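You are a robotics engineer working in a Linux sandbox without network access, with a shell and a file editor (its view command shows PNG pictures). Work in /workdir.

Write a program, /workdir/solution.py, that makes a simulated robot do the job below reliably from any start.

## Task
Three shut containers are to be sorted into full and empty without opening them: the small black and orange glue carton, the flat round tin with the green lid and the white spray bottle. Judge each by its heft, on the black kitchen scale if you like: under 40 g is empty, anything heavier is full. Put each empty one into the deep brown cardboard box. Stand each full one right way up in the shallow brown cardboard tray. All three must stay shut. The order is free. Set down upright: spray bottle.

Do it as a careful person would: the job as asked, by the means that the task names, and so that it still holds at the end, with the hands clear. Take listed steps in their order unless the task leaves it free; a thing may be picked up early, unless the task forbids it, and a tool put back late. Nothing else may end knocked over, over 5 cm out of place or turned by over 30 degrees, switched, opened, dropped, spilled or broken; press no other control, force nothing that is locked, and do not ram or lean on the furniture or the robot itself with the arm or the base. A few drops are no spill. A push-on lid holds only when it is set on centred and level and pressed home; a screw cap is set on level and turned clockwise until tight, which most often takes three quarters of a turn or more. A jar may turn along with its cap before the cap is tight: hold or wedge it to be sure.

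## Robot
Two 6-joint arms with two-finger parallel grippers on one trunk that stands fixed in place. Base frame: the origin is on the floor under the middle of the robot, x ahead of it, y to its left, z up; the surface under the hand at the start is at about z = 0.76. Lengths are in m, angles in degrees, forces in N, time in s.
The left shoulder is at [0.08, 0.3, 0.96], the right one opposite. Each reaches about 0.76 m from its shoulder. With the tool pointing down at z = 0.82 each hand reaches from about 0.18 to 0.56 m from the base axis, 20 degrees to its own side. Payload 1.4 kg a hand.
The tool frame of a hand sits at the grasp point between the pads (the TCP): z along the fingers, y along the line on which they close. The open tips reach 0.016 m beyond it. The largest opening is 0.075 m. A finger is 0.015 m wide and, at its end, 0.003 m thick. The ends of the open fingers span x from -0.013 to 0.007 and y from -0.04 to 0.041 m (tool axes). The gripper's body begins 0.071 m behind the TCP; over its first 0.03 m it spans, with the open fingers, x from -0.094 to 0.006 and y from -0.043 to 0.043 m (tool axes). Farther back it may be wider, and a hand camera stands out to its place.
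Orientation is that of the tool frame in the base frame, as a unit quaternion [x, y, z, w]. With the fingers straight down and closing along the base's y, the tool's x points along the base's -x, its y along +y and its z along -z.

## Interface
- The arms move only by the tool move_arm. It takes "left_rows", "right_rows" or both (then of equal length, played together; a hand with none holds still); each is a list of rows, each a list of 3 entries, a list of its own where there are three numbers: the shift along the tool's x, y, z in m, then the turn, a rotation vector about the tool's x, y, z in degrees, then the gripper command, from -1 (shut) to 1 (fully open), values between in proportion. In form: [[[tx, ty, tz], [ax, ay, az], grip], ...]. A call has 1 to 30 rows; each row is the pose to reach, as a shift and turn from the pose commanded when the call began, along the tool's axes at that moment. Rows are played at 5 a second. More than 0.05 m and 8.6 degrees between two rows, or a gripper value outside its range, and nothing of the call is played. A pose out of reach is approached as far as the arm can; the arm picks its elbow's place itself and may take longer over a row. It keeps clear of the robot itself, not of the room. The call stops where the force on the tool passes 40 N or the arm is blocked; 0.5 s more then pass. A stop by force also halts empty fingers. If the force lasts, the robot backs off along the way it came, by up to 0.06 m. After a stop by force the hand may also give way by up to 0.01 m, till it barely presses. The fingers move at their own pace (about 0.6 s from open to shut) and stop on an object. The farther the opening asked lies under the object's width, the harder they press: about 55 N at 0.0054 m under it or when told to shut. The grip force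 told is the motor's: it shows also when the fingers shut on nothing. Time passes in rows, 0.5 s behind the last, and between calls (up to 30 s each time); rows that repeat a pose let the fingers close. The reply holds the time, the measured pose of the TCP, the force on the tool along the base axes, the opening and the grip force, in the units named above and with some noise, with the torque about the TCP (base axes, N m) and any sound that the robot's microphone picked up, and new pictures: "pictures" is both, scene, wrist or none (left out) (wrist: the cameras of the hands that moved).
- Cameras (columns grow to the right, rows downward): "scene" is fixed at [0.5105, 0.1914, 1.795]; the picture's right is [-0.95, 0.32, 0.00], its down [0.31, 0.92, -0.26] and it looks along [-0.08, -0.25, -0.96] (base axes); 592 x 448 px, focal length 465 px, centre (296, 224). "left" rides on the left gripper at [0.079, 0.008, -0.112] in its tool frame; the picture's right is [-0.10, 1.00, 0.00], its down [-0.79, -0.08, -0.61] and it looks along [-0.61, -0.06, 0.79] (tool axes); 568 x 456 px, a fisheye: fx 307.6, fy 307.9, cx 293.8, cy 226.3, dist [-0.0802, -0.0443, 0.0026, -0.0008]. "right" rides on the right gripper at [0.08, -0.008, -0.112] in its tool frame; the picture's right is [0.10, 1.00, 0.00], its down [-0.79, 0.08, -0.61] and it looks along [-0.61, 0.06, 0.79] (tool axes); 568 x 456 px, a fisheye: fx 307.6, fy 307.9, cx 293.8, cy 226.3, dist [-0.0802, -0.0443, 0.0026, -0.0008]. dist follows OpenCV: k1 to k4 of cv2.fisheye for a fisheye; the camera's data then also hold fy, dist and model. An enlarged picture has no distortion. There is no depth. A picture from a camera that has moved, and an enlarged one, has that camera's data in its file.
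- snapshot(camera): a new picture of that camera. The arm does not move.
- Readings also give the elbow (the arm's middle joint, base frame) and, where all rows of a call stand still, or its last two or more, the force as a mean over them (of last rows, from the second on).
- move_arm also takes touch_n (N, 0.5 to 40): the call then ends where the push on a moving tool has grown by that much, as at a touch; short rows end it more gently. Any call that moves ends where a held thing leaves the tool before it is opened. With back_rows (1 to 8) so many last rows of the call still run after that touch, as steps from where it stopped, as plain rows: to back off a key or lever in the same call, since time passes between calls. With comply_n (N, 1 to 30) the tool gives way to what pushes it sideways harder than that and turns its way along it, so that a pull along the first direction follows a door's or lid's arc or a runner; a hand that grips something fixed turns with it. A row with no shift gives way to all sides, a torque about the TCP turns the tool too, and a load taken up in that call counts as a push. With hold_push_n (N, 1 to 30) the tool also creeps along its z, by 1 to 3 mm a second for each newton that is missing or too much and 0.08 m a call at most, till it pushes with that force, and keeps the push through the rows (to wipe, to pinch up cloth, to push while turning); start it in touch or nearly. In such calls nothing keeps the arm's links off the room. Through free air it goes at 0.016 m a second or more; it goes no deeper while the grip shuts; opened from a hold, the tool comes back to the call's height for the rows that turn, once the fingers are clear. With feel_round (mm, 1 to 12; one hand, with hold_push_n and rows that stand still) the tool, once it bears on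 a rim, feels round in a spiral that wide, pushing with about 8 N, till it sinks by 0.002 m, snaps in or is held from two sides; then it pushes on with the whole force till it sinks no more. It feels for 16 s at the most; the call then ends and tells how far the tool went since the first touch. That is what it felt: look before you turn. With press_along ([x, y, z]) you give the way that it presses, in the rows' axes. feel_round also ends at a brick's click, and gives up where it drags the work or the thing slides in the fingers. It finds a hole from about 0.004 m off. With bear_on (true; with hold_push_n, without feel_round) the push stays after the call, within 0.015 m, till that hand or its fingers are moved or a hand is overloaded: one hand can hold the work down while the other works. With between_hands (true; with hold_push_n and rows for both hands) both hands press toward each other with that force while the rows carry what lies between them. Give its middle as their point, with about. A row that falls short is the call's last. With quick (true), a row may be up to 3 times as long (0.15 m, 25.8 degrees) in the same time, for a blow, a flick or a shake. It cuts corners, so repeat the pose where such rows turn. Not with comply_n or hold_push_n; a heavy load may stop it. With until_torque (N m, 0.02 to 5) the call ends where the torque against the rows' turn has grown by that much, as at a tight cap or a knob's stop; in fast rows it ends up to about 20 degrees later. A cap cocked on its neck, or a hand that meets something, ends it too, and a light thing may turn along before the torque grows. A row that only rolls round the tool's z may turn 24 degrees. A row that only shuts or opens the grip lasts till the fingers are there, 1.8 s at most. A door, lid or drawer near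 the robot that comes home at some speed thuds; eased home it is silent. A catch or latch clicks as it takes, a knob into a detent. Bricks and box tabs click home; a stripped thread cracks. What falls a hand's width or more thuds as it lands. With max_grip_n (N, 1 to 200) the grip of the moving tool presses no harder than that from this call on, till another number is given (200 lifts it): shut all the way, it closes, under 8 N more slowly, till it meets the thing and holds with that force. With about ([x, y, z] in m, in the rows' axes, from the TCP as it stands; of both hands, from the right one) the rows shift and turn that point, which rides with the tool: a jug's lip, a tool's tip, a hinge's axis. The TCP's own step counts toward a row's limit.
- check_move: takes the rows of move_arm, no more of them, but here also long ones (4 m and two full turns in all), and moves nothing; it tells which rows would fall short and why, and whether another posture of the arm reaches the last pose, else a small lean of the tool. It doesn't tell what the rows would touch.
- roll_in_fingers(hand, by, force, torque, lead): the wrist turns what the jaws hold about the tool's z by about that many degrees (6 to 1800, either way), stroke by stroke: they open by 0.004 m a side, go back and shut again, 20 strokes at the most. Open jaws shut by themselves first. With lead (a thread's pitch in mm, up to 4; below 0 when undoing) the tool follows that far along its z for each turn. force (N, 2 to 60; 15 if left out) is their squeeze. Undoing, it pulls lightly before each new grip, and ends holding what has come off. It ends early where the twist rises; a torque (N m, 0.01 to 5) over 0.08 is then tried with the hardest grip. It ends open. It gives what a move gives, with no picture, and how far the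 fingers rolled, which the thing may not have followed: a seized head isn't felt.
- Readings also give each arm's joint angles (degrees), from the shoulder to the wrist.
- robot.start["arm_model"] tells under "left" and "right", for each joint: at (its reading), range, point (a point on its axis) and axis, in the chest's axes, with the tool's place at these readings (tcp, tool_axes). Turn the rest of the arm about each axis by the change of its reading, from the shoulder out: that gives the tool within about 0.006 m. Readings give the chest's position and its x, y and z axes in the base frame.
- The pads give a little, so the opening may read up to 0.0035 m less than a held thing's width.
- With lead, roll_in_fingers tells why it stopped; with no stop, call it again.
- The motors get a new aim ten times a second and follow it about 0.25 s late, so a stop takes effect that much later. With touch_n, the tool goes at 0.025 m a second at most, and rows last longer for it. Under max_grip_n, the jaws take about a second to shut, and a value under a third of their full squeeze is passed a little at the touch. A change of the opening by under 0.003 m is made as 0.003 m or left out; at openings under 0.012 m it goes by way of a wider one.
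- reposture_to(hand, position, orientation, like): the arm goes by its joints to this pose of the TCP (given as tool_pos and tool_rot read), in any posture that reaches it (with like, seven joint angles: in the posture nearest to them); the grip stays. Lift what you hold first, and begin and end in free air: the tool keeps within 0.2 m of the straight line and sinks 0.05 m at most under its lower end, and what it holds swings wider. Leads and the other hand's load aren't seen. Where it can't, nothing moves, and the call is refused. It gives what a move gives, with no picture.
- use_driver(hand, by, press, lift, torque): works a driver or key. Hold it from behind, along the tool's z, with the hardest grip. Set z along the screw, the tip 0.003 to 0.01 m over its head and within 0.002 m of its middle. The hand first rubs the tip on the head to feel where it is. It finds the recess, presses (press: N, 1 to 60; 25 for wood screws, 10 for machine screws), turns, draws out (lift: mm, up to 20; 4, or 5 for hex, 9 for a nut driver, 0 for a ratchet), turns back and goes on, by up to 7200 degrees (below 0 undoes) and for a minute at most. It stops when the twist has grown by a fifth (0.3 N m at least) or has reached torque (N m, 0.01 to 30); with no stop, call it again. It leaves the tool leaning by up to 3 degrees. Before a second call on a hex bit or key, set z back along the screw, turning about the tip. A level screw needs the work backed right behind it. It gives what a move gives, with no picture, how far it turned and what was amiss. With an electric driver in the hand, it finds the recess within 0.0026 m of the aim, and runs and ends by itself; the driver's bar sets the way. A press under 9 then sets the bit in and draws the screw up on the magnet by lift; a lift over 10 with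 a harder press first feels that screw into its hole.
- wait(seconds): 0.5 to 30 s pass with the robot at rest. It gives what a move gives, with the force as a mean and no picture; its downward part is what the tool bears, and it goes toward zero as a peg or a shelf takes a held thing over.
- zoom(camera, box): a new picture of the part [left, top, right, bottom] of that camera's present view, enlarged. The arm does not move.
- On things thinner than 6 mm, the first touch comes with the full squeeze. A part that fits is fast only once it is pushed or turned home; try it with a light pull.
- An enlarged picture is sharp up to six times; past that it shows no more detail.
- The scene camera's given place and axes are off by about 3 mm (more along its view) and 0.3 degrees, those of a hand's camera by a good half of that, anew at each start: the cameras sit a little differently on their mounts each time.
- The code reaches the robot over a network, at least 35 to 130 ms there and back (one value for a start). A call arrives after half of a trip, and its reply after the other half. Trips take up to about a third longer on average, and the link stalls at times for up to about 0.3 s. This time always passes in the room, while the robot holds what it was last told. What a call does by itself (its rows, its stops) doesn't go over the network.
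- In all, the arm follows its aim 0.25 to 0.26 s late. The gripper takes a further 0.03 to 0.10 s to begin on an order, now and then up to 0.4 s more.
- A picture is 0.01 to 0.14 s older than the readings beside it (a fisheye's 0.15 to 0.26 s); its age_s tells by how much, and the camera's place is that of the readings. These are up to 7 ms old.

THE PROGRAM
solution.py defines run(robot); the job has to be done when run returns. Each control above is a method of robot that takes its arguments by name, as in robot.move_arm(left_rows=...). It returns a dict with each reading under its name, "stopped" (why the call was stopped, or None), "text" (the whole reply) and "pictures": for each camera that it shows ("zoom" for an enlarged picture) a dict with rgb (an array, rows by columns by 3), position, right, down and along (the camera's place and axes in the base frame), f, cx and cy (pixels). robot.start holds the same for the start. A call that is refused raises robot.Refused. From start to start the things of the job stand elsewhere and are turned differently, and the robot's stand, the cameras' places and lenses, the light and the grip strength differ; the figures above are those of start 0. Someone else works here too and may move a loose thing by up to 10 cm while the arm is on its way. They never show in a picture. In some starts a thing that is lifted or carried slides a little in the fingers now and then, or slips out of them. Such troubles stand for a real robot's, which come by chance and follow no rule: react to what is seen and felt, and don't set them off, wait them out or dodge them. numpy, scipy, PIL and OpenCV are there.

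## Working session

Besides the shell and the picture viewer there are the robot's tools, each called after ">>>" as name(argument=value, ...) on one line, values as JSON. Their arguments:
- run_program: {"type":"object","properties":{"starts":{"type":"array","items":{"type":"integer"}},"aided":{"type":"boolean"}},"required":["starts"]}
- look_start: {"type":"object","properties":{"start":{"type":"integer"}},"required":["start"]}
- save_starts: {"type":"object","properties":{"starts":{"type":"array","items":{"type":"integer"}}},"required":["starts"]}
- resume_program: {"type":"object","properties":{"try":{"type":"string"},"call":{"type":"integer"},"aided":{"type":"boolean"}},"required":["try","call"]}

Start 0 reads:
time_s: 0.0
left_tool_pos: [0.3937, 0.3029, 0.8879]
left_tool_rot: [0.0, 1.0, 0.003, -0.007]
left_contact_force: [0.9, -0.6, 0.1]
left_torque: [-0.04, 0.02, 0.01]
left_finger_gap: 0.0749
left_gripper_force: 0.1
left_joint angles: [-0.2, 26.6, 0.0, 92.9, 61.3, 90.5, -0.3]
left_elbow: [0.198, 0.301, 1.1959]
right_tool_pos: [0.3972, -0.2997, 0.8844]
right_tool_rot: [-0.004, 1.0, -0.003, 0.0]
right_contact_force: [-0.4, 0.6, 0.6]
right_torque: [-0.02, -0.01, 0.02]
right_finger_gap: 0.0749
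right_gripper_force: 0.0
right_joint angles: [0.2, 26.8, 0.0, 93.3, 59.9, 90.3, -0.3]
right_elbow: [0.1991, -0.299, 1.1961]
chest position: [0.0001, 0.0001, 0.96]
chest axes: [[1.0, 0.0, 0.0], [0.0, 1.0, 0.0], [0.0, 0.0, 1.0]]
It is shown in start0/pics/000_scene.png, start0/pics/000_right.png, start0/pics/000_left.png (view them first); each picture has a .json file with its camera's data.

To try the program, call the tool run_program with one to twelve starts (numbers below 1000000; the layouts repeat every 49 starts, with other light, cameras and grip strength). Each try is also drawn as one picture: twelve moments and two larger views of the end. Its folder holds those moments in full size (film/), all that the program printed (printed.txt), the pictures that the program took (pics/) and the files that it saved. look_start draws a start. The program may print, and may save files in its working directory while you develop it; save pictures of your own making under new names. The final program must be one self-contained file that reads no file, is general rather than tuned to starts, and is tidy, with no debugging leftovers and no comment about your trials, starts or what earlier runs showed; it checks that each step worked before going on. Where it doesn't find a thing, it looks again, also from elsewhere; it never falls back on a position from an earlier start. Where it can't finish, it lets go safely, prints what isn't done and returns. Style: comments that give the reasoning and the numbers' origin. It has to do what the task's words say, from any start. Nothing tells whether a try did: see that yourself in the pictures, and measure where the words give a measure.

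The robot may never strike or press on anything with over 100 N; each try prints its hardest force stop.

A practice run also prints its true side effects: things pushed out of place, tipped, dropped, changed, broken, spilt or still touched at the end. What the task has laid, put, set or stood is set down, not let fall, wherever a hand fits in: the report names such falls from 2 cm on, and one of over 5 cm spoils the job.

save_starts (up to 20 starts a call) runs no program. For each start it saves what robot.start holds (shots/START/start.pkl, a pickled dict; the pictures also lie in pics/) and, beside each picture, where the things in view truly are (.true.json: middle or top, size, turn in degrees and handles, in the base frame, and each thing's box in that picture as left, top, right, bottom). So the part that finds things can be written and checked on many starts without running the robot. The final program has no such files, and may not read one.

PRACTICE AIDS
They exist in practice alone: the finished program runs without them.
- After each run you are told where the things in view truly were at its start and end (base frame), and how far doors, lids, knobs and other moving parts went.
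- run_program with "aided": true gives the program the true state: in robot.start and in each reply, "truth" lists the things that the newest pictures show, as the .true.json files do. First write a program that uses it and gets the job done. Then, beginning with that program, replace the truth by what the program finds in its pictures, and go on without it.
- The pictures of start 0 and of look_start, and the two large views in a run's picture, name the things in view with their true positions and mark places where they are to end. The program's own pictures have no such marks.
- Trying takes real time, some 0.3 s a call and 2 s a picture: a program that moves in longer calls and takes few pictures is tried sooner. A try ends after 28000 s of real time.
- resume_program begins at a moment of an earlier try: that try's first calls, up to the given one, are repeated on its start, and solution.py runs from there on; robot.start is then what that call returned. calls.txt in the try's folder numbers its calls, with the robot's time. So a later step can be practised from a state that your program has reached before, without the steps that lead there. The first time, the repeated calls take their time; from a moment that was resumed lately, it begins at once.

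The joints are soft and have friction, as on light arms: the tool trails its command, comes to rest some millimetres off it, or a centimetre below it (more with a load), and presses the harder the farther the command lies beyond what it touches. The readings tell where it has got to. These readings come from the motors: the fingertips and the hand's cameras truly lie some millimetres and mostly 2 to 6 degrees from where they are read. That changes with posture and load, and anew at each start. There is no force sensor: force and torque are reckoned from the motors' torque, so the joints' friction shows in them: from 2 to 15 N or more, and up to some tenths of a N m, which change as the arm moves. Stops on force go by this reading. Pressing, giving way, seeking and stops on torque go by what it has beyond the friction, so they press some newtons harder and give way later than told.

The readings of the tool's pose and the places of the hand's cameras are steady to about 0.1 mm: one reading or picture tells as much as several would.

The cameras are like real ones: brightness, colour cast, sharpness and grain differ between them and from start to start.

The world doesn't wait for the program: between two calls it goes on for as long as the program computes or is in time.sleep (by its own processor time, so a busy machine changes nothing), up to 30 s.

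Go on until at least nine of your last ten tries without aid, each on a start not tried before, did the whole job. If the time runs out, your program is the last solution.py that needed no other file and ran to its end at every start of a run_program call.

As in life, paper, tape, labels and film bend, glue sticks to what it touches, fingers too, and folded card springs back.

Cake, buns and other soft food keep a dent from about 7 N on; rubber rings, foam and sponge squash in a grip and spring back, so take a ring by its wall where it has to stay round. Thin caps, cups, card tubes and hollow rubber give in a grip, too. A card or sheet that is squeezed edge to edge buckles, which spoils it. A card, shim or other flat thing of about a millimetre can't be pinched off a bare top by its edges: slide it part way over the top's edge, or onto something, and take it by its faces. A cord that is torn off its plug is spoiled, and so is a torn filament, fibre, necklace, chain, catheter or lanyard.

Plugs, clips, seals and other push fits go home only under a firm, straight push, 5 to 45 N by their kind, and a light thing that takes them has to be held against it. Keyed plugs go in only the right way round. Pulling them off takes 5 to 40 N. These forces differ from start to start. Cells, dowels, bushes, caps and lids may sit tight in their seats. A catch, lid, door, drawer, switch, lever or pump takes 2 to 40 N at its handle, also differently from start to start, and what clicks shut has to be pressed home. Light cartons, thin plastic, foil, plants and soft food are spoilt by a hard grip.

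```bash
cd /workdir; ls -laR . | head -50; cat start0/pics/*.json; nproc; free -g; python3 -V; pip list 2>/dev/null
```

```text
.:
total 16
drwxr-xr-x  4 agent agent 4096 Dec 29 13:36 .
drwxr-xr-x 22 root  root  4096 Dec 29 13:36 ..
drwxr-xr-x  2 agent agent 4096 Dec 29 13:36 pics
drwxr-xr-x  3 agent agent 4096 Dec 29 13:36 start0

./pics:
total 8
drwxr-xr-x 2 agent agent 4096 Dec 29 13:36 .
drwxr-xr-x 4 agent agent 4096 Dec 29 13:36 ..

./start0:
total 12
drwxr-xr-x 3 agent agent 4096 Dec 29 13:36 .
drwxr-xr-x 4 agent agent 4096 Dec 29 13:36 ..
drwxr-xr-x 2 agent agent 4096 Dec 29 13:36 pics

./start0/pics:
total 1052
drwxr-xr-x 2 agent agent   4096 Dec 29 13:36 .
drwxr-xr-x 3 agent agent   4096 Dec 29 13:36 ..
-rw-r--r-- 1 agent agent    275 Jan  1  1970 000_left.json
-rw-r--r-- 1 agent agent 328894 Jan  1  1970 000_left.png
-rw-r--r-- 1 agent agent    277 Jan  1  1970 000_right.json
-rw-r--r-- 1 agent agent 310942 Jan  1  1970 000_right.png
-rw-r--r-- 1 agent agent    196 Jan  1  1970 000_scene.json
-rw-r--r-- 1 agent agent 411289 Jan  1  1970 000_scene.png
{"position": [0.316, 0.3096, 1.0019], "right": [0.0988, 0.9951, 0.0062], "down": [0.7954, -0.0827, 0.6004], "along": [0.598, -0.0544, -0.7997], "f": 307.6, "cx": 293.8, "cy": 226.3, "fy": 307.9, "dist": [-0.0802, -0.0443, 0.0026, -0.0008], "model": "fisheye", "age_s": 0.215}{"position": [0.3168, -0.3078, 0.9961], "right": [-0.1059, 0.9944, -0.0064], "down": [0.7861, 0.0877, 0.6118], "along": [0.6089, 0.0598, -0.791], "f": 307.6, "cx": 293.8, "cy": 226.3, "fy": 307.9, "dist": [-0.0802, -0.0443, 0.0026, -0.0008], "model": "fisheye", "age_s": 0.174}{"position": [0.5105, 0.1914, 1.795], "right": [-0.9487, 0.3162, 0.0], "down": [0.3051, 0.9155, -0.2621], "along": [-0.0829, -0.2487, -0.965], "f": 464.9, "cx": 296.0, "cy":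 224.0, "age_s": 0.037}2
               total        used        free      shared  buff/cache   available
Mem:               3           0           3           0           0           3
Swap:              0           0           0
Python 3.13.15
```

View /workdir/start0/pics/000_scene.png

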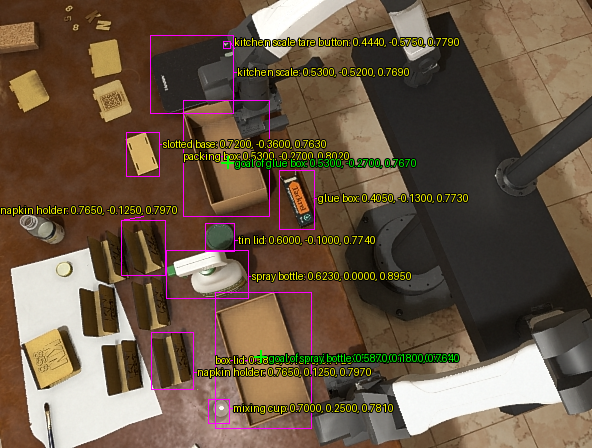

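View /workdir/start0/pics/000_right.png

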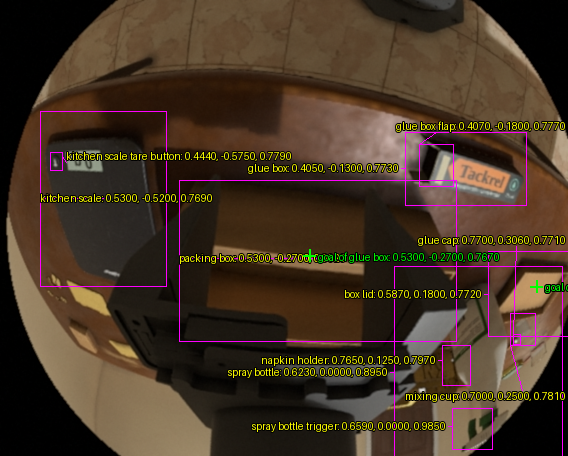

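View /workdir/start0/pics/000_left.png

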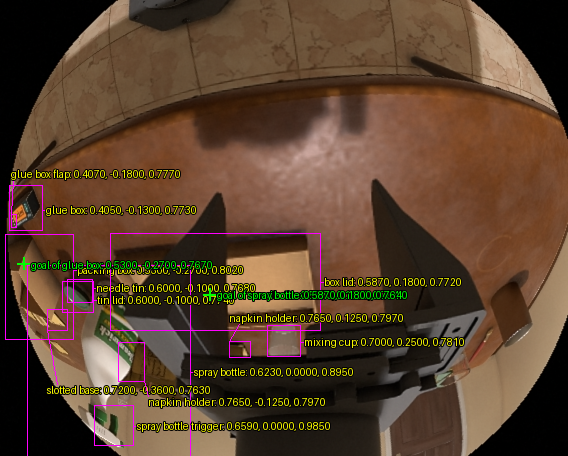

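>>> save_starts(starts=[0,1,2,3,4,5,6,7,8,9,10,11,12,13,14,15,16,17,18,19])

```text
shots/0: start.pkl, pics/000_scene.true.json, pics/000_right.true.json, pics/000_left.true.json
shots/1: start.pkl, pics/000_scene.true.json, pics/000_right.true.json, pics/000_left.true.json
shots/2: start.pkl, pics/000_scene.true.json, pics/000_right.true.json, pics/000_left.true.json
shots/3: start.pkl, pics/000_scene.true.json, pics/000_right.true.json, pics/000_left.true.json
shots/4: start.pkl, pics/000_scene.true.json, pics/000_right.true.json, pics/000_left.true.json
shots/5: start.pkl, pics/000_scene.true.json, pics/000_right.true.json, pics/000_left.true.json
shots/6: start.pkl, pics/000_scene.true.json, pics/000_right.true.json, pics/000_left.true.json
shots/7: start.pkl, pics/000_scene.true.json, pics/000_right.true.json, pics/000_left.true.json
shots/8: start.pkl, pics/000_scene.true.json, pics/000_right.true.json, pics/000_left.true.json
shots/9: start.pkl, pics/000_scene.true.json, pics/000_right.true.json, pics/000_left.true.json
shots/10: start.pkl, pics/000_scene.true.json, pics/000_right.true.json, pics/000_left.true.json
shots/11: start.pkl, pics/000_scene.true.json, pics/000_right.true.json, pics/000_left.true.json
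shots/12: start.pkl, pics/000_scene.true.json, pics/000_right.true.json, pics/000_left.true.json
shots/13: start.pkl, pics/000_scene.true.json, pics/000_right.true.json, pics/000_left.true.json
shots/14: start.pkl, pics/000_scene.true.json, pics/000_right.true.json, pics/000_left.true.json
shots/15: start.pkl, pics/000_scene.true.json, pics/000_right.true.json, pics/000_left.true.json
shots/16: start.pkl, pics/000_scene.true.json, pics/000_right.true.json, pics/000_left.true.json
shots/17: start.pkl, pics/000_scene.true.json, pics/000_right.true.json, pics/000_left.true.json
shots/18: start.pkl, pics/000_scene.true.json, pics/000_right.true.json, pics/000_left.true.json
shots/19: start.pkl, pics/000_scene.true.json, pics/000_right.true.json, pics/000_left.true.json
```

```bash
cd /workdir; cat shots/0/pics/000_scene.true.json; echo; python3 -c "
import pickle
d=pickle.load(open('shots/0/start.pkl','rb'))
for k,v in d.items():
    if k=='pictures':
        for c,p in v.items(): print(c,{a:(b if a!='rgb' else b.shape) for a,b in p.items()})
    else: print(k,v)
"
```

```text
{"time_s": 0.0, "things": [{"name": "glue box", "centre": [0.405, -0.13, 0.773], "size": [0.132, 0.04, 0.026], "yaw": 92.0, "tilt": 0, "foot_top_z": [0.76, 0.786], "box": [279, 170, 314, 229]}, {"name": "packing box", "centre": [0.53, -0.27, 0.802], "size": [0.235, 0.125, 0.085], "yaw": 90.0, "tilt": 0, "foot_top_z": [0.76, 0.845], "box": [183, 100, 269, 216]}, {"name": "needle tin", "centre": [0.6, -0.1, 0.768], "size": [0.058, 0.058, 0.015], "yaw": 90.0, "tilt": 0, "foot_top_z": [0.76, 0.775]}, {"name": "carton lid", "top": [0.587, 0.18, 0.764], "size": [0.238, 0.128], "yaw": -89.0}, {"name": "spray bottle", "centre": [0.623, 0.0, 0.895], "size": [0.111, 0.058, 0.27], "yaw": 180.0, "tilt": 0, "foot_top_z":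 [0.76, 1.03], "box": [166, 250, 248, 298]}, {"name": "glue box flap", "centre": [0.407, -0.18, 0.777], "handles": [[0.407, -0.177, 0.787]], "moves": "turns", "axis": [-1.0, -0.03, 0.0], "pivot": [0.407, -0.182, 0.761], "now": 90.0, "shut_open": [90.0, 0.0]}, {"name": "box lid", "centre": [0.587, 0.18, 0.772], "size": [0.244, 0.134, 0.025], "yaw": -89.0, "tilt": 0, "foot_top_z": [0.76, 0.785], "box": [215, 292, 311, 428]}, {"name": "kitchen scale", "centre": [0.53, -0.52, 0.769], "size": [0.17, 0.22, 0.018], "yaw": -90.0, "tilt": 0, "foot_top_z": [0.76, 0.778], "box": [150, 35, 233, 113]}, {"name": "kitchen scale tare button", "centre": [0.444, -0.575, 0.779], "handles": [[0.444, -0.575, 0.781]], "moves": "slides", "axis": [0.0, 0.0, -1.0], "now": -0.0, "shut_open": [0.0, 0.002], "box": [223, 41, 230, 48]}, {"name": "tin lid", "centre": [0.6, -0.1, 0.774], "size": [0.066, 0.066, 0.01], "yaw": 90.0, "tilt": 0, "foot_top_z": [0.769, 0.779], "box": [205, 223, 234, 251]}, {"name": "mixing cup", "centre": [0.7, 0.25, 0.781], "size": [0.044, 0.043, 0.042], "yaw": 90.0, "tilt": 0, "foot_top_z": [0.76, 0.802], "box": [208, 399, 229, 423]}, {"name": "slotted base", "centre": [0.72, -0.36, 0.763], "size": [0.1, 0.05, 0.006], "yaw": 94.0, "tilt": 0, "foot_top_z": [0.76, 0.765], "box": [126, 132, 159, 176]}, {"name": "glue cap", "centre": [0.77, 0.306, 0.771], "size": [0.014, 0.014, 0.016], "yaw": -144.0, "tilt": 83, "foot_top_z": [0.763, 0.779]}, {"name": "spray bottle trigger", "centre": [0.659, 0.0, 0.985], "handles": [[0.666, 0.0, 0.98]], "moves": "turns", "axis": [0.0, 1.0, 0.0], "pivot": [0.655, 0.0, 1.008], "now": -0.0, "shut_open": [0.0, 20.0]}, {"name": "napkin holder", "centre": [0.765, -0.125, 0.797], "size": [0.1, 0.05, 0.075], "yaw": 93.0, "tilt": 0, "foot_top_z": [0.76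, 0.834], "box": [121, 220, 165, 275]}, {"name": "napkin holder", "centre": [0.765, 0.125, 0.797], "size": [0.1, 0.05, 0.075], "yaw": 88.0, "tilt": 0, "foot_top_z": [0.76, 0.834], "box": [151, 332, 193, 389]}]}
stopped None
text time_s: 0.0
left_tool_pos: [0.3937, 0.3029, 0.8879]
left_tool_rot: [0.0, 1.0, 0.003, -0.007]
left_contact_force: [0.9, -0.6, 0.1]
left_torque: [-0.04, 0.02, 0.01]
left_finger_gap: 0.0749
left_gripper_force: 0.1
left_joint angles: [-0.2, 26.6, 0.0, 92.9, 61.3, 90.5, -0.3]
left_elbow: [0.198, 0.301, 1.1959]
right_tool_pos: [0.3972, -0.2997, 0.8844]
right_tool_rot: [-0.004, 1.0, -0.003, 0.0]
right_contact_force: [-0.4, 0.6, 0.6]
right_torque: [-0.02, -0.01, 0.02]
right_finger_gap: 0.0749
right_gripper_force: 0.0
right_joint angles: [0.2, 26.8, 0.0, 93.3, 59.9, 90.3, -0.3]
right_elbow: [0.1991, -0.299, 1.1961]
chest position: [0.0001, 0.0001, 0.96]
chest axes: [[1.0, 0.0, 0.0], [0.0, 1.0, 0.0], [0.0, 0.0, 1.0]]
time_s 0.0
left_tool_pos [0.3937, 0.3029, 0.8879]
left_tool_rot [0.0, 1.0, 0.003, -0.007]
left_contact_force [0.9, -0.6, 0.1]
left_torque [-0.04, 0.02, 0.01]
left_finger_gap 0.0749
left_gripper_force 0.1
left_joint angles [-0.2, 26.6, 0.0, 92.9, 61.3, 90.5, -0.3]
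left_elbow [0.198, 0.301, 1.1959]
right_tool_pos [0.3972, -0.2997, 0.8844]
right_tool_rot [-0.004, 1.0, -0.003, 0.0]
right_contact_force [-0.4, 0.6, 0.6]
right_torque [-0.02, -0.01, 0.02]
right_finger_gap 0.0749
right_gripper_force 0.0
right_joint angles [0.2, 26.8, 0.0, 93.3, 59.9, 90.3, -0.3]
right_elbow [0.1991, -0.299, 1.1961]
chest position [0.0001, 0.0001, 0.96]
chest axes [[1.0, 0.0, 0.0], [0.0, 1.0, 0.0], [0.0, 0.0, 1.0]]
scene {'position': array([0.5105, 0.1914, 1.795 ]), 'right': array([-0.9487,  0.3162,  0.    ]), 'down': array([ 0.3051,  0.9155, -0.2621]), 'along': array([-0.0829, -0.2487, -0.965 ]), 'f': 464.9, 'cx': 296.0, 'cy': 224.0, 'age_s': 0.037, 'rgb': (448, 592, 3)}
right {'position': array([ 0.3168, -0.3078,  0.9961]), 'right': array([-0.1059,  0.9944, -0.0064]), 'down': array([0.7861, 0.0877, 0.6118]), 'along': array([ 0.6089,  0.0598, -0.791 ]), 'f': 307.6, 'cx': 293.8, 'cy': 226.3, 'fy': 307.9, 'dist': array([-0.0802, -0.0443,  0.0026, -0.0008]), 'model': 'fisheye', 'age_s': 0.174, 'rgb': (456, 568, 3)}
left {'position': array([0.316 , 0.3096, 1.0019]), 'right': array([0.0988, 0.9951, 0.0062]), 'down': array([ 0.7954, -0.0827,  0.6004]), 'along': array([ 0.598 , -0.0544, -0.7997]), 'f': 307.6, 'cx': 293.8, 'cy': 226.3, 'fy': 307.9, 'dist': array([-0.0802, -0.0443,  0.0026, -0.0008]), 'model': 'fisheye', 'age_s': 0.215, 'rgb': (456, 568, 3)}
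arm_model {'left': {'at': [-0.23, 26.62, 0.0, 92.92, 61.26, 90.45, -0.26], 'range': [[-148.0, 173.0], [-88.0, 118.0], [0.0, 0.0], [2.0, 175.0], [-88.0, 88.0], [2.0, 178.0], [-118.0, 118.0]], 'point': [[0.06, 0.3, -0.0409], [0.08, 0.3001, 0.0], [0.08, 0.3001, 0.0], [0.1983, 0.3005, 0.236], [0.441, 0.3015, 0.1674], [0.4795, 0.3017, 0.0929], [0.4395, 0.3018, 0.0581]], 'axis': [[0.0, 0.0, -1.0], [-0.004, 1.0, 0.0], [0.0, 0.0, 0.0], [-0.004, 1.0, 0.0], [-0.004, 1.0, 0.0], [0.9999, 0.004, -0.0139], [0.0139, -0.0078, 0.9999]], 'slides': [False, False, False, False, False, False, False], 'tcp': [0.3937, 0.3028, -0.0722], 'tool_axes': [[-0.9999, 0.0006, 0.0139], [0.0007, 1.0, 0.0078], [-0.0139, 0.0078, -0.9999]]}, 'right': {'at': [0.24, 26.78, 0.0, 93.3, 59.89, 90.33, -0.28], 'range': [[-148.0, 173.0], [-88.0, 118.0], [0.0, 0.0], [2.0, 175.0], [-88.0, 88.0], [2.0, 178.0], [-118.0, 118.0]], 'point': [[0.06, -0.3, -0.0409], [0.08, -0.2999, 0.0], [0.08, -0.2999, 0.0], [0.199, -0.2994, 0.2357], [0.441, -0.2984, 0.1648], [0.4806, -0.2982, 0.0908], [0.4411, -0.2986, 0.0555]], 'axis': [[0.0, 0.0, 1.0], [-0.0042, 1.0, 0.0], [0.0, 0.0, 0.0], [-0.0042, 1.0, 0.0], [-0.0042, 1.0, 0.0], [-1.0, -0.0042, -0.0005], [0.0005, -0.0057, -1.0]], 'slides': [False, False, False, False, False, False, False], 'tcp': [0.3972, -0.2997, -0.0755], 'tool_axes': [[-1.0, -0.0092, -0.0005], [-0.0092, 0.9999, -0.0057], [0.0005, -0.0057, -1.0]]}}
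```

```bash
cd /workdir; mkdir -p dev; cat > dev/mont.py <<'E'
import sys, cv2, numpy as np
def mont(files,out,cols=3,scale=1.0,labels=None):
    ims=[cv2.imread(f) if isinstance(f,str) else f for f in files]
    h=max(i.shape[0] for i in ims); w=max(i.shape[1] for i in ims)
    rows=(len(ims)+cols-1)//cols
    M=np.zeros((rows*h,cols*w,3),np.uint8)
    for k,i in enumerate(ims):
        i=i.copy()
        if labels: cv2.putText(i,str(labels[k]),(4,16),0,0.55,(0,255,255),2)
        M[k//cols*h:k//cols*h+i.shape[0],k%cols*w:k%cols*w+i.shape[1]]=i
    if scale!=1: M=cv2.resize(M,None,fx=scale,fy=scale,interpolation=cv2.INTER_AREA if scale<1 else cv2.INTER_CUBIC)
    cv2.imwrite(out,M)
if __name__=='__main__':
    mont(sys.argv[4:],sys.argv[1],int(sys.argv[2]),float(sys.argv[3]),[f.split('/')[-1][:-4] for f in sys.argv[4:]])
E
python3 -c "
import sys; sys.path.insert(0,'dev')
from mont import mont
mont([f'shots/{i}/pics/000_scene.png' for i in range(9)],'dev/m.png',3,1,list(range(9)))
"
```

```text
(no output)
```

View /workdir/dev/m.png

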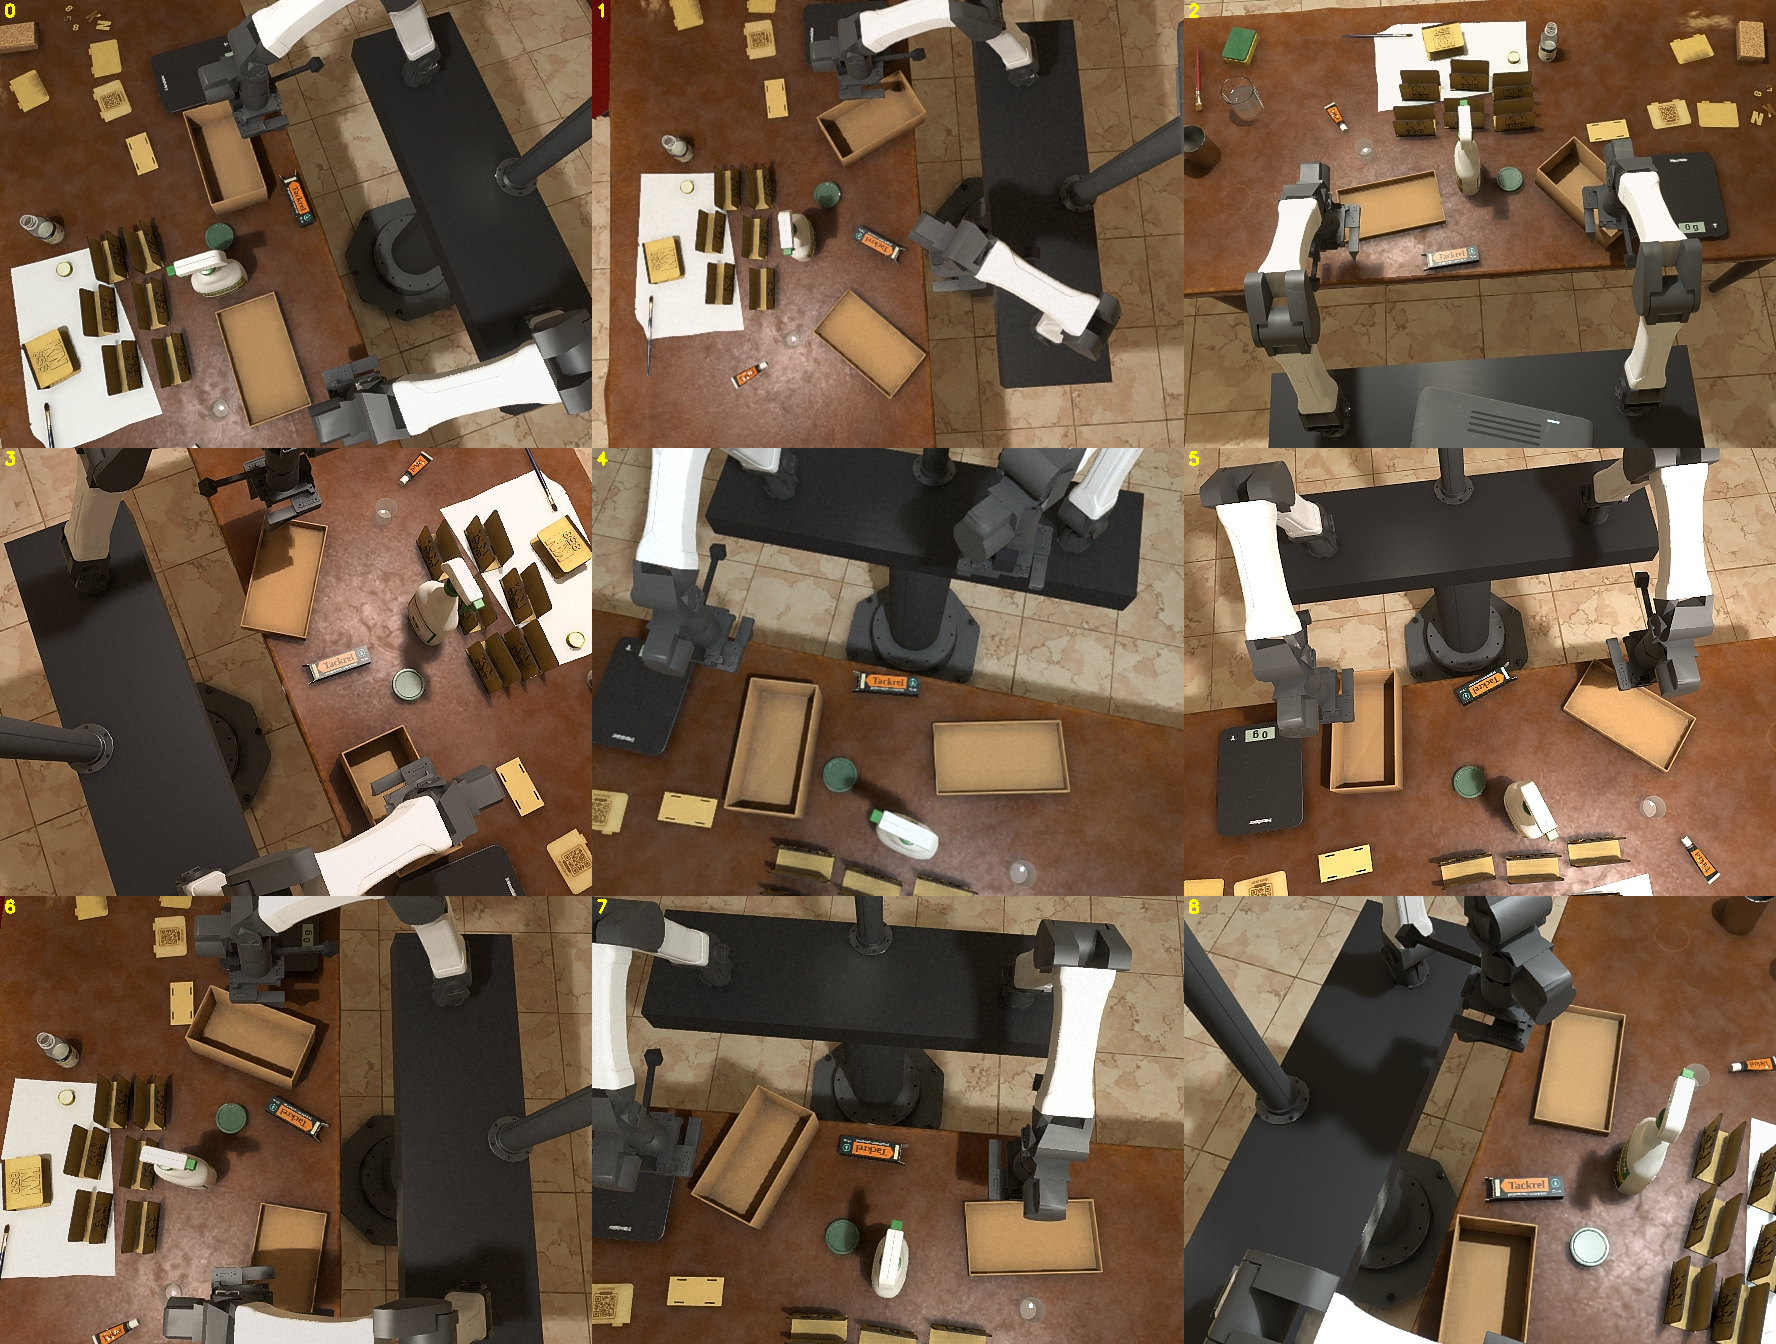

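>>> save_starts(starts=[20,21,22,23,24,25,26,27,28,29,30,31,32,33,34,35,36,37,38,39])

```text
shots/20: start.pkl, pics/000_scene.true.json, pics/000_right.true.json, pics/000_left.true.json
shots/21: start.pkl, pics/000_scene.true.json, pics/000_right.true.json, pics/000_left.true.json
shots/22: start.pkl, pics/000_scene.true.json, pics/000_right.true.json, pics/000_left.true.json
shots/23: start.pkl, pics/000_scene.true.json, pics/000_right.true.json, pics/000_left.true.json
shots/24: start.pkl, pics/000_scene.true.json, pics/000_right.true.json, pics/000_left.true.json
shots/25: start.pkl, pics/000_scene.true.json, pics/000_right.true.json, pics/000_left.true.json
shots/26: start.pkl, pics/000_scene.true.json, pics/000_right.true.json, pics/000_left.true.json
shots/27: start.pkl, pics/000_scene.true.json, pics/000_right.true.json, pics/000_left.true.json
shots/28: start.pkl, pics/000_scene.true.json, pics/000_right.true.json, pics/000_left.true.json
shots/29: start.pkl, pics/000_scene.true.json, pics/000_right.true.json, pics/000_left.true.json
shots/30: start.pkl, pics/000_scene.true.json, pics/000_right.true.json, pics/000_left.true.json
shots/31: start.pkl, pics/000_scene.true.json, pics/000_right.true.json, pics/000_left.true.json
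shots/32: start.pkl, pics/000_scene.true.json, pics/000_right.true.json, pics/000_left.true.json
shots/33: start.pkl, pics/000_scene.true.json, pics/000_right.true.json, pics/000_left.true.json
shots/34: start.pkl, pics/000_scene.true.json, pics/000_right.true.json, pics/000_left.true.json
shots/35: start.pkl, pics/000_scene.true.json, pics/000_right.true.json, pics/000_left.true.json
shots/36: start.pkl, pics/000_scene.true.json, pics/000_right.true.json, pics/000_left.true.json
shots/37: start.pkl, pics/000_scene.true.json, pics/000_right.true.json, pics/000_left.true.json
shots/38: start.pkl, pics/000_scene.true.json, pics/000_right.true.json, pics/000_left.true.json
shots/39: start.pkl, pics/000_scene.true.json, pics/000_right.true.json, pics/000_left.true.json
```

>>> save_starts(starts=[40,41,42,43,44,45,46,47,48,49,50,51,52,53,54,55,56,57,58,59])

```text
shots/40: start.pkl, pics/000_scene.true.json, pics/000_right.true.json, pics/000_left.true.json
shots/41: start.pkl, pics/000_scene.true.json, pics/000_right.true.json, pics/000_left.true.json
shots/42: start.pkl, pics/000_scene.true.json, pics/000_right.true.json, pics/000_left.true.json
shots/43: start.pkl, pics/000_scene.true.json, pics/000_right.true.json, pics/000_left.true.json
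shots/44: start.pkl, pics/000_scene.true.json, pics/000_right.true.json, pics/000_left.true.json
shots/45: start.pkl, pics/000_scene.true.json, pics/000_right.true.json, pics/000_left.true.json
shots/46: start.pkl, pics/000_scene.true.json, pics/000_right.true.json, pics/000_left.true.json
shots/47: start.pkl, pics/000_scene.true.json, pics/000_right.true.json, pics/000_left.true.json
shots/48: start.pkl, pics/000_scene.true.json, pics/000_right.true.json, pics/000_left.true.json
shots/49: start.pkl, pics/000_scene.true.json, pics/000_right.true.json, pics/000_left.true.json
shots/50: start.pkl, pics/000_scene.true.json, pics/000_right.true.json, pics/000_left.true.json
shots/51: start.pkl, pics/000_scene.true.json, pics/000_right.true.json, pics/000_left.true.json
shots/52: start.pkl, pics/000_scene.true.json, pics/000_right.true.json, pics/000_left.true.json
shots/53: start.pkl, pics/000_scene.true.json, pics/000_right.true.json, pics/000_left.true.json
shots/54: start.pkl, pics/000_scene.true.json, pics/000_right.true.json, pics/000_left.true.json
shots/55: start.pkl, pics/000_scene.true.json, pics/000_right.true.json, pics/000_left.true.json
shots/56: start.pkl, pics/000_scene.true.json, pics/000_right.true.json, pics/000_left.true.json
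shots/57: start.pkl, pics/000_scene.true.json, pics/000_right.true.json, pics/000_left.true.json
shots/58: start.pkl, pics/000_scene.true.json, pics/000_right.true.json, pics/000_left.true.json
shots/59: start.pkl, pics/000_scene.true.json, pics/000_right.true.json, pics/000_left.true.json
```

```bash
cd /workdir; cat > dev/data.py <<'E'
import pickle, json, numpy as np
def start(i): return pickle.load(open(f'/workdir/shots/{i}/start.pkl','rb'))
def truth(i):
    T={}
    for c in ['left','right','scene']:
        for t in json.load(open(f'/workdir/shots/{i}/pics/000_{c}.true.json'))['things']:
            T[t['name']]=t
    return T
E
python3 -c "
import sys; sys.path.insert(0,'dev')
from data import *
np.set_printoptions(precision=2,suppress=True)
for i in range(60):
    T=truth(i); s=start(i)
    o=f'{i:2d} '
    for n in ['glue box','needle tin','spray bottle','packing box','box lid','kitchen scale']:
        t=T.get(n)
        o+= '%.3f %6.3f %4d | '%(t['centre'][0],t['centre'][1],t['yaw']) if t else '      none        | '
    o+='%.3f '%T['glue box']['foot_top_z'][0]
    print(o)
for i in range(0,60):
    s=start(i)
    print(i,np.array(s['left_tool_pos']),np.array(s['right_tool_pos']),s['pictures']['scene']['position'],int(s['pictures']['scene']['f']),s['chest position'])
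"
```

```text
 0 0.405 -0.130   92 | 0.600 -0.100   90 | 0.623  0.000  180 | 0.530 -0.270   90 | 0.587  0.180  -89 | 0.530 -0.520  -90 | 0.760 
 1 0.428  0.083  -32 | 0.550 -0.050   90 | 0.614  0.062  -87 | 0.427 -0.226   27 | 0.465  0.319  137 | 0.480 -0.470  -90 | 0.760 
 2 0.410  0.055  -84 | 0.600 -0.100   90 | 0.623  0.000  180 | 0.540 -0.284 -141 | 0.549  0.191   99 | 0.530 -0.520  -90 | 0.760 
 3 0.434 -0.010   -3 | 0.550 -0.100   90 | 0.638  0.005   92 | 0.437 -0.289   93 | 0.406  0.199   57 | 0.480 -0.520  -90 | 0.760 
 4 0.409 -0.004   97 |       none        | 0.682  0.090   78 | 0.581 -0.171    6 | 0.505  0.235  104 | 0.530 -0.470  -90 | 0.760 
 5 0.400  0.014  -69 | 0.600 -0.050   90 | 0.674  0.049 -162 | 0.475 -0.241   -4 | 0.506  0.301   49 | 0.530 -0.470  -90 | 0.760 
 6 0.364 -0.051  -29 | 0.500 -0.050   90 | 0.576  0.067  -13 | 0.459 -0.215  -22 | 0.384  0.254  -98 | 0.430 -0.470  -90 | 0.760 
 7 0.379  0.043  -94 | 0.550  0.000   90 | 0.595  0.094   -5 | 0.418 -0.172  -22 | 0.520  0.353   96 | 0.480 -0.420  -90 | 0.760 
 8 0.370  0.009   21 | 0.500 -0.050   90 | 0.538  0.112  -91 | 0.370 -0.187  101 | 0.401  0.263   97 | 0.430 -0.470  -90 | 0.760 
 9 0.449 -0.009    9 |       none        | 0.493  0.131   22 | 0.577 -0.138   -3 | 0.522  0.303  159 | 0.530 -0.420  -90 | 0.760 
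10 0.437 -0.034  -87 | 0.600 -0.100   90 | 0.687 -0.121   82 | 0.515 -0.247   -1 | 0.486  0.307   95 | 0.530 -0.520  -90 | 0.760 
11 0.449  0.108  107 |       none        | 0.597  0.109 -127 | 0.440 -0.159   -8 | 0.453  0.315   87 | 0.480 -0.420  -90 | 0.760 
12 0.446 -0.040   70 | 0.600 -0.100   90 | 0.666  0.096   72 | 0.494 -0.274  176 | 0.489  0.285 -110 | 0.530 -0.520  -90 | 0.760 
13 0.471  0.004   84 | 0.550 -0.050   90 | 0.568  0.081  -50 | 0.483 -0.239  -56 | 0.452  0.320  -45 | 0.480 -0.470  -90 | 0.760 
14 0.547  0.035   98 |       none        | 0.679  0.091 -149 | 0.515 -0.255 -166 |       none        | 0.580 -0.470  -90 | 0.760 
15 0.364  0.028  145 | 0.500 -0.050   90 | 0.523  0.050  180 | 0.370 -0.211  -25 | 0.415  0.282  -28 | 0.430 -0.470  -90 | 0.760 
16 0.447  0.000 -180 | 0.550 -0.050   90 | 0.445  0.127   45 | 0.390 -0.212  -84 | 0.465  0.340  -64 | 0.480 -0.470  -90 | 0.760 
17 0.373 -0.066   -2 | 0.550 -0.050   90 | 0.618  0.073 -177 | 0.476 -0.244  100 | 0.469  0.242  -31 | 0.480 -0.470  -90 | 0.760 
18 0.366 -0.045  -39 | 0.550 -0.100   90 | 0.594  0.028  171 | 0.421 -0.254  166 | 0.467  0.253  126 | 0.480 -0.520  -90 | 0.760 
19 0.422  0.033 -156 |       none        | 0.587  0.065 -163 | 0.510 -0.236  -66 | 0.508  0.267 -112 | 0.480 -0.470  -90 | 0.760 
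20 0.390  0.116 -118 | 0.500  0.000   90 | 0.560  0.128  111 | 0.413 -0.183  -20 | 0.405  0.327  -28 | 0.430 -0.420  -90 | 0.760 
21 0.376 -0.050   52 | 0.550 -0.100   90 | 0.604  0.124 -142 | 0.427 -0.287   77 | 0.407  0.206   84 | 0.480 -0.520  -90 | 0.760 
22 0.354  0.062   84 | 0.550  0.000   90 | 0.578  0.103    1 | 0.454 -0.222   -5 | 0.493  0.398  -78 | 0.480 -0.420  -90 | 0.760 
23 0.414 -0.053  -16 | 0.550 -0.050   90 | 0.573  0.050  180 | 0.453 -0.265    4 | 0.434  0.234   94 | 0.480 -0.470  -90 | 0.760 
24 0.456  0.005  171 | 0.600 -0.050   90 | 0.602  0.189   88 | 0.539 -0.262 -172 | 0.454  0.337 -108 | 0.530 -0.470  -90 | 0.760 
25 0.400 -0.198  161 | 0.500 -0.100   90 | 0.388  0.022 -104 | 0.453 -0.325 -178 | 0.429  0.263 -113 | 0.430 -0.520  -90 | 0.760 
26 0.493  0.066   -8 | 0.600 -0.100   90 | 0.648 -0.003    2 | 0.539 -0.289 -158 | 0.560  0.243  -78 | 0.530 -0.520  -90 | 0.760 
27 0.444 -0.018   47 | 0.550 -0.050   90 | 0.620  0.157  -73 | 0.443 -0.188    4 | 0.420  0.233   51 | 0.480 -0.470  -90 | 0.760 
28 0.406 -0.072    6 | 0.550 -0.100   90 | 0.609  0.115  -68 | 0.413 -0.247    0 | 0.398  0.147  -96 | 0.480 -0.520  -90 | 0.760 
29 0.460 -0.009   56 | 0.650 -0.050   90 | 0.741  0.000   90 | 0.564 -0.238   21 | 0.481  0.289  -88 | 0.580 -0.470  -90 | 0.760 
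30 0.430  0.016   53 | 0.550 -0.050   90 | 0.619  0.089  -94 | 0.446 -0.239  146 | 0.423  0.296   27 | 0.480 -0.470  -90 | 0.760 
31 0.455 -0.011 -172 | 0.600 -0.100   90 | 0.623  0.000  180 | 0.435 -0.222  -93 | 0.511  0.238  153 | 0.530 -0.520  -90 | 0.760 
32 0.464  0.106    0 | 0.600  0.000   90 | 0.662  0.122  -72 | 0.513 -0.184   -1 | 0.522  0.344  -69 | 0.530 -0.420  -90 | 0.760 
33 0.452 -0.029   44 | 0.600 -0.050   90 | 0.665  0.117  -80 | 0.472 -0.224  143 | 0.479  0.291 -170 | 0.530 -0.470  -90 | 0.760 
34 0.368 -0.038   96 | 0.550 -0.050   90 | 0.624  0.050 -170 | 0.538 -0.244  103 | 0.461  0.326   21 | 0.480 -0.470  -90 | 0.760 
35 0.356 -0.018   69 | 0.550 -0.100   90 | 0.513  0.024   45 | 0.384 -0.244  -88 | 0.457  0.247   63 | 0.480 -0.520  -90 | 0.760 
36 0.376  0.057 -153 | 0.550 -0.050   90 | 0.630  0.062  177 | 0.464 -0.249  -39 | 0.428  0.271 -128 | 0.480 -0.470  -90 | 0.760 
37 0.523 -0.009   83 | 0.600 -0.050   90 | 0.674  0.094  -85 | 0.495 -0.267   11 | 0.442  0.297 -106 | 0.530 -0.470  -90 | 0.760 
38 0.379 -0.002 -144 | 0.550 -0.100   90 | 0.614  0.024   48 | 0.533 -0.220 -178 | 0.481  0.247  105 | 0.480 -0.520  -90 | 0.760 
39 0.359 -0.023   69 | 0.550 -0.050   90 | 0.622  0.048   27 | 0.467 -0.277  -13 | 0.439  0.259   29 | 0.480 -0.470  -90 | 0.760 
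40 0.454 -0.090  -22 |       none        | 0.532  0.008 -169 | 0.490 -0.263   -8 | 0.525  0.191   98 | 0.530 -0.520  -90 | 0.760 
41 0.405  0.008  106 |       none        | 0.577  0.112 -117 | 0.388 -0.230   77 | 0.424  0.283   97 | 0.480 -0.520  -90 | 0.760 
42 0.369 -0.030 -153 |       none        | 0.498  0.069   73 | 0.481 -0.240  139 | 0.440  0.288  118 | 0.480 -0.470  -90 | 0.760 
43 0.364 -0.149  103 | 0.550 -0.100   90 | 0.550  0.044    5 | 0.480 -0.270   90 | 0.438  0.239   17 | 0.480 -0.520  -90 | 0.760 
44 0.352 -0.007 -131 | 0.500 -0.050   90 | 0.542  0.071 -174 | 0.445 -0.214  176 | 0.438  0.287   78 | 0.430 -0.470  -90 | 0.760 
45 0.384 -0.013  166 | 0.550 -0.100   90 | 0.600  0.022 -151 | 0.511 -0.312  165 | 0.412  0.185   70 | 0.480 -0.520  -90 | 0.760 
46 0.451  0.035    2 | 0.550 -0.050   90 | 0.620  0.093  -68 | 0.430 -0.276 -163 |       none        | 0.480 -0.470  -90 | 0.760 
47 0.391  0.017 -133 | 0.550 -0.050   90 | 0.613  0.076 -106 | 0.462 -0.207 -161 | 0.490  0.345  -84 | 0.480 -0.470  -90 | 0.760 
48 0.382 -0.072  -56 | 0.500 -0.100   90 | 0.562  0.043 -128 | 0.459 -0.303  -18 | 0.409  0.280 -176 | 0.430 -0.520  -90 | 0.760 
49 0.405 -0.130   92 | 0.600 -0.100   90 | 0.623  0.000  180 | 0.530 -0.270   90 | 0.587  0.180  -89 |       none        | 0.760 
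50 0.428  0.083  -32 | 0.550 -0.050   90 | 0.614  0.062  -87 | 0.427 -0.226   27 | 0.465  0.319  137 | 0.480 -0.470  -90 | 0.760 
51 0.410  0.055  -84 | 0.600 -0.100   90 | 0.623  0.000  180 | 0.540 -0.284 -141 | 0.549  0.191   99 | 0.530 -0.520  -90 | 0.760 
52 0.434 -0.010   -3 | 0.550 -0.100   90 | 0.638  0.005   92 | 0.437 -0.289   93 | 0.406  0.199   57 | 0.480 -0.520  -90 | 0.760 
53 0.409 -0.004   97 | 0.600 -0.050   90 | 0.682  0.090   78 | 0.581 -0.171    6 | 0.505  0.235  104 | 0.530 -0.470  -90 | 0.760 
54 0.400  0.014  -69 | 0.600 -0.050   90 | 0.674  0.049 -162 | 0.475 -0.241   -4 | 0.506  0.301   49 | 0.530 -0.470  -90 | 0.760 
55 0.364 -0.051  -29 |       none        | 0.576  0.067  -13 | 0.459 -0.215  -22 | 0.384  0.254  -98 | 0.430 -0.470  -90 | 0.760 
56 0.379  0.043  -94 | 0.550  0.000   90 | 0.595  0.094   -5 | 0.418 -0.172  -22 | 0.520  0.353   96 | 0.480 -0.420  -90 | 0.760 
57 0.370  0.009   21 | 0.500 -0.050   90 | 0.538  0.112  -91 | 0.370 -0.187  101 | 0.401  0.263   97 | 0.430 -0.470  -90 | 0.760 
58 0.449 -0.009    9 |       none        | 0.493  0.131   22 | 0.577 -0.138   -3 | 0.522  0.303  159 | 0.530 -0.420  -90 | 0.760 
59 0.437 -0.034  -87 | 0.600 -0.100   90 | 0.687 -0.121   82 | 0.515 -0.247   -1 | 0.486  0.307   95 | 0.530 -0.520  -90 | 0.760 
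0 [0.39 0.3  0.89] [ 0.4  -0.3   0.88] [0.51 0.19 1.79] 464 [0.0001, 0.0001, 0.96]
1 [0.23 0.14 1.03] [ 0.4  -0.3   0.88] [0.41 0.23 2.21] 583 [-0.0, -0.0001, 0.96]
2 [0.4  0.3  0.89] [ 0.4  -0.3   0.88] [0.   0.   2.16] 615 [-0.0001, -0.0, 0.9599]
3 [0.4  0.3  0.88] [ 0.4  -0.3   0.88] [ 0.29 -0.18  1.84] 548 [0.0001, 0.0001, 0.9599]
4 [0.23 0.15 1.03] [ 0.4  -0.3   0.88] [0.72 0.07 1.78] 533 [0.0001, 0.0001, 0.9601]
5 [0.4  0.3  0.89] [ 0.39 -0.3   0.88] [ 0.71 -0.04  1.8 ] 500 [-0.0002, 0.0001, 0.96]
6 [0.4  0.3  0.89] [ 0.4  -0.3   0.88] [0.37 0.17 1.84] 520 [0.0001, 0.0, 0.96]
7 [0.39 0.3  0.89] [ 0.4  -0.3   0.88] [0.64 0.1  1.83] 554 [-0.0, 0.0, 0.9601]
8 [0.23 0.15 1.03] [ 0.39 -0.3   0.88] [ 0.39 -0.28  1.77] 606 [-0.0001, -0.0001, 0.9599]
9 [0.26 0.2  1.03] [ 0.4  -0.3   0.88] [0.7  0.13 1.79] 593 [-0.0, -0.0001, 0.9599]
10 [0.4  0.3  0.88] [ 0.39 -0.3   0.88] [0.55 0.05 1.85] 614 [-0.0, -0.0001, 0.9602]
11 [0.26 0.21 1.03] [ 0.4  -0.3   0.88] [ 0.5  -0.16  1.81] 534 [0.0001, 0.0002, 0.96]
12 [0.39 0.3  0.89] [ 0.4  -0.3   0.88] [ 0.65 -0.09  1.83] 505 [0.0001, -0.0002, 0.9601]
13 [0.4  0.3  0.89] [ 0.4  -0.3   0.88] [ 1.14 -0.12  1.52] 590 [-0.0, -0.0, 0.9599]
14 [0.23 0.15 1.03] [ 0.4  -0.3   0.88] [0.5  0.2  1.86] 412 [-0.0001, 0.0, 0.9599]
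15 [0.24 0.14 1.03] [ 0.39 -0.3   0.88] [0.57 0.15 1.8 ] 485 [-0.0001, -0.0001, 0.96]
16 [0.23 0.14 1.03] [ 0.4  -0.3   0.88] [0.36 0.15 1.87] 386 [-0.0001, -0.0001, 0.96]
17 [0.4  0.3  0.89] [ 0.4  -0.3   0.88] [0.67 0.2  1.78] 515 [-0.0, -0.0, 0.96]
18 [0.4  0.3  0.89] [ 0.4  -0.3   0.88] [ 0.25 -0.01  1.83] 548 [0.0, 0.0, 0.9599]
19 [0.23 0.14 1.03] [ 0.4  -0.3   0.88] [0.3  0.38 2.17] 607 [-0.0001, 0.0001, 0.9599]
20 [0.39 0.3  0.89] [ 0.4  -0.3   0.88] [0.18 0.02 1.83] 615 [-0.0001, 0.0, 0.96]
21 [0.4  0.3  0.89] [ 0.4  -0.3   0.88] [ 0.32 -0.01  1.85] 439 [0.0003, 0.0001, 0.96]
22 [0.4  0.3  0.89] [ 0.4  -0.3   0.88] [0.3  0.39 2.21] 554 [0.0, 0.0002, 0.96]
23 [0.4  0.3  0.89] [ 0.4  -0.3   0.88] [0.35 0.09 1.82] 431 [0.0, 0.0001, 0.9601]
24 [0.27 0.2  1.03] [ 0.39 -0.3   0.88] [0.34 0.31 1.87] 394 [-0.0001, 0.0001, 0.96]
25 [0.4  0.3  0.89] [ 0.4  -0.3   0.88] [ 0.3  -0.09  1.88] 566 [0.0, 0.0001, 0.9601]
26 [0.4  0.3  0.89] [ 0.4  -0.3   0.88] [0.47 0.45 2.13] 575 [0.0001, 0.0002, 0.9601]
27 [0.4  0.3  0.89] [ 0.4  -0.3   0.88] [ 0.28 -0.04  1.81] 476 [-0.0001, -0.0, 0.9601]
28 [0.39 0.3  0.89] [ 0.39 -0.3   0.88] [ 0.12 -0.11  1.73] 514 [0.0001, -0.0002, 0.96]
29 [0.4  0.3  0.89] [ 0.4  -0.3   0.88] [0.65 0.12 1.85] 570 [-0.0001, 0.0002, 0.9601]
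30 [0.4  0.3  0.89] [ 0.4  -0.3   0.88] [ 0.52 -0.13  1.84] 424 [0.0001, -0.0001, 0.9601]
31 [0.4  0.3  0.89] [ 0.4  -0.3   0.88] [0.34 0.01 1.82] 605 [0.0001, -0.0001, 0.9598]
32 [0.23 0.15 1.03] [ 0.4  -0.3   0.88] [0.41 0.14 1.86] 397 [0.0002, -0.0, 0.9601]
33 [0.23 0.15 1.03] [ 0.4  -0.3   0.88] [0.45 0.32 1.79] 435 [0.0001, 0.0001, 0.96]
34 [0.24 0.14 1.04] [ 0.4  -0.3   0.88] [0.46 0.01 1.89] 461 [-0.0, -0.0, 0.9598]
35 [0.4  0.3  0.89] [ 0.4  -0.3   0.88] [ 0.24 -0.03  1.84] 572 [-0.0, -0.0, 0.9601]
36 [0.4  0.3  0.89] [ 0.4  -0.3   0.88] [ 0.13 -0.06  1.82] 576 [0.0001, 0.0001, 0.9599]
37 [0.4  0.3  0.89] [ 0.4  -0.3   0.88] [0.36 0.13 1.86] 464 [-0.0, -0.0001, 0.96]
38 [0.4  0.3  0.88] [ 0.39 -0.3   0.88] [0.25 0.   1.84] 540 [-0.0002, -0.0, 0.96]
39 [0.39 0.3  0.89] [ 0.4  -0.3   0.88] [ 0.65 -0.51  1.65] 407 [0.0001, 0.0, 0.9601]
40 [0.4  0.3  0.89] [ 0.4  -0.3   0.88] [0.35 0.26 2.14] 615 [0.0002, -0.0, 0.96]
41 [0.23 0.15 1.03] [ 0.4  -0.3   0.88] [0.41 0.29 1.82] 425 [0.0001, 0.0002, 0.9601]
42 [0.4  0.3  0.88] [ 0.39 -0.3   0.88] [-0.05  0.23  2.17] 615 [0.0, -0.0003, 0.96]
43 [0.4  0.3  0.88] [ 0.4  -0.3   0.88] [ 0.31 -0.19  1.83] 509 [-0.0, -0.0001, 0.9602]
44 [0.24 0.14 1.03] [ 0.4  -0.3   0.88] [0.51 0.22 1.82] 475 [0.0, -0.0001, 0.96]
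45 [0.4  0.3  0.88] [ 0.4  -0.3   0.88] [ 0.34 -0.07  1.87] 563 [-0.0, 0.0002, 0.9602]
46 [0.23 0.14 1.03] [ 0.4  -0.3   0.88] [0.25 0.39 1.82] 430 [0.0001, 0.0001, 0.96]
47 [0.39 0.3  0.89] [ 0.4  -0.3   0.88] [ 0.57 -0.04  1.85] 533 [-0.0001, 0.0002, 0.9601]
48 [0.23 0.14 1.03] [ 0.4  -0.3   0.88] [0.64 0.16 1.81] 537 [0.0, -0.0, 0.9599]
49 [0.3  0.3  1.03] [ 0.23 -0.14  1.03] [ 0.61 -0.07  1.81] 566 [-0.0001, 0.0001, 0.9601]
50 [0.23 0.14 1.03] [ 0.4  -0.3   0.88] [0.35 0.08 1.87] 423 [-0.0002, -0.0002, 0.9601]
51 [0.4  0.3  0.89] [ 0.4  -0.3   0.88] [0.53 0.29 1.81] 532 [-0.0002, -0.0, 0.9599]
52 [0.4  0.3  0.89] [ 0.4  -0.3   0.88] [0.32 0.02 1.85] 483 [0.0001, -0.0002, 0.9602]
53 [0.4  0.3  0.89] [ 0.4  -0.3   0.88] [0.32 0.05 1.82] 541 [0.0001, 0.0, 0.9601]
54 [0.4  0.3  0.89] [ 0.39 -0.3   0.88] [0.72 0.03 1.8 ] 515 [0.0, 0.0001, 0.9601]
55 [0.24 0.14 1.03] [ 0.4  -0.3   0.88] [ 0.48 -0.11  1.83] 443 [0.0, -0.0, 0.9599]
56 [0.27 0.2  1.03] [ 0.4  -0.3   0.88] [0.47 0.07 1.86] 514 [-0.0001, 0.0, 0.9601]
57 [0.4  0.3  0.88] [ 0.39 -0.3   0.88] [ 0.5  -0.22  1.77] 575 [-0.0, 0.0, 0.9599]
58 [0.23 0.14 1.03] [ 0.4  -0.3   0.88] [ 0.58 -0.02  1.82] 505 [-0.0, 0.0, 0.96]
59 [0.4  0.3  0.88] [ 0.39 -0.3   0.88] [0.73 0.04 1.81] 585 [-0.0, -0.0001, 0.9599]
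```

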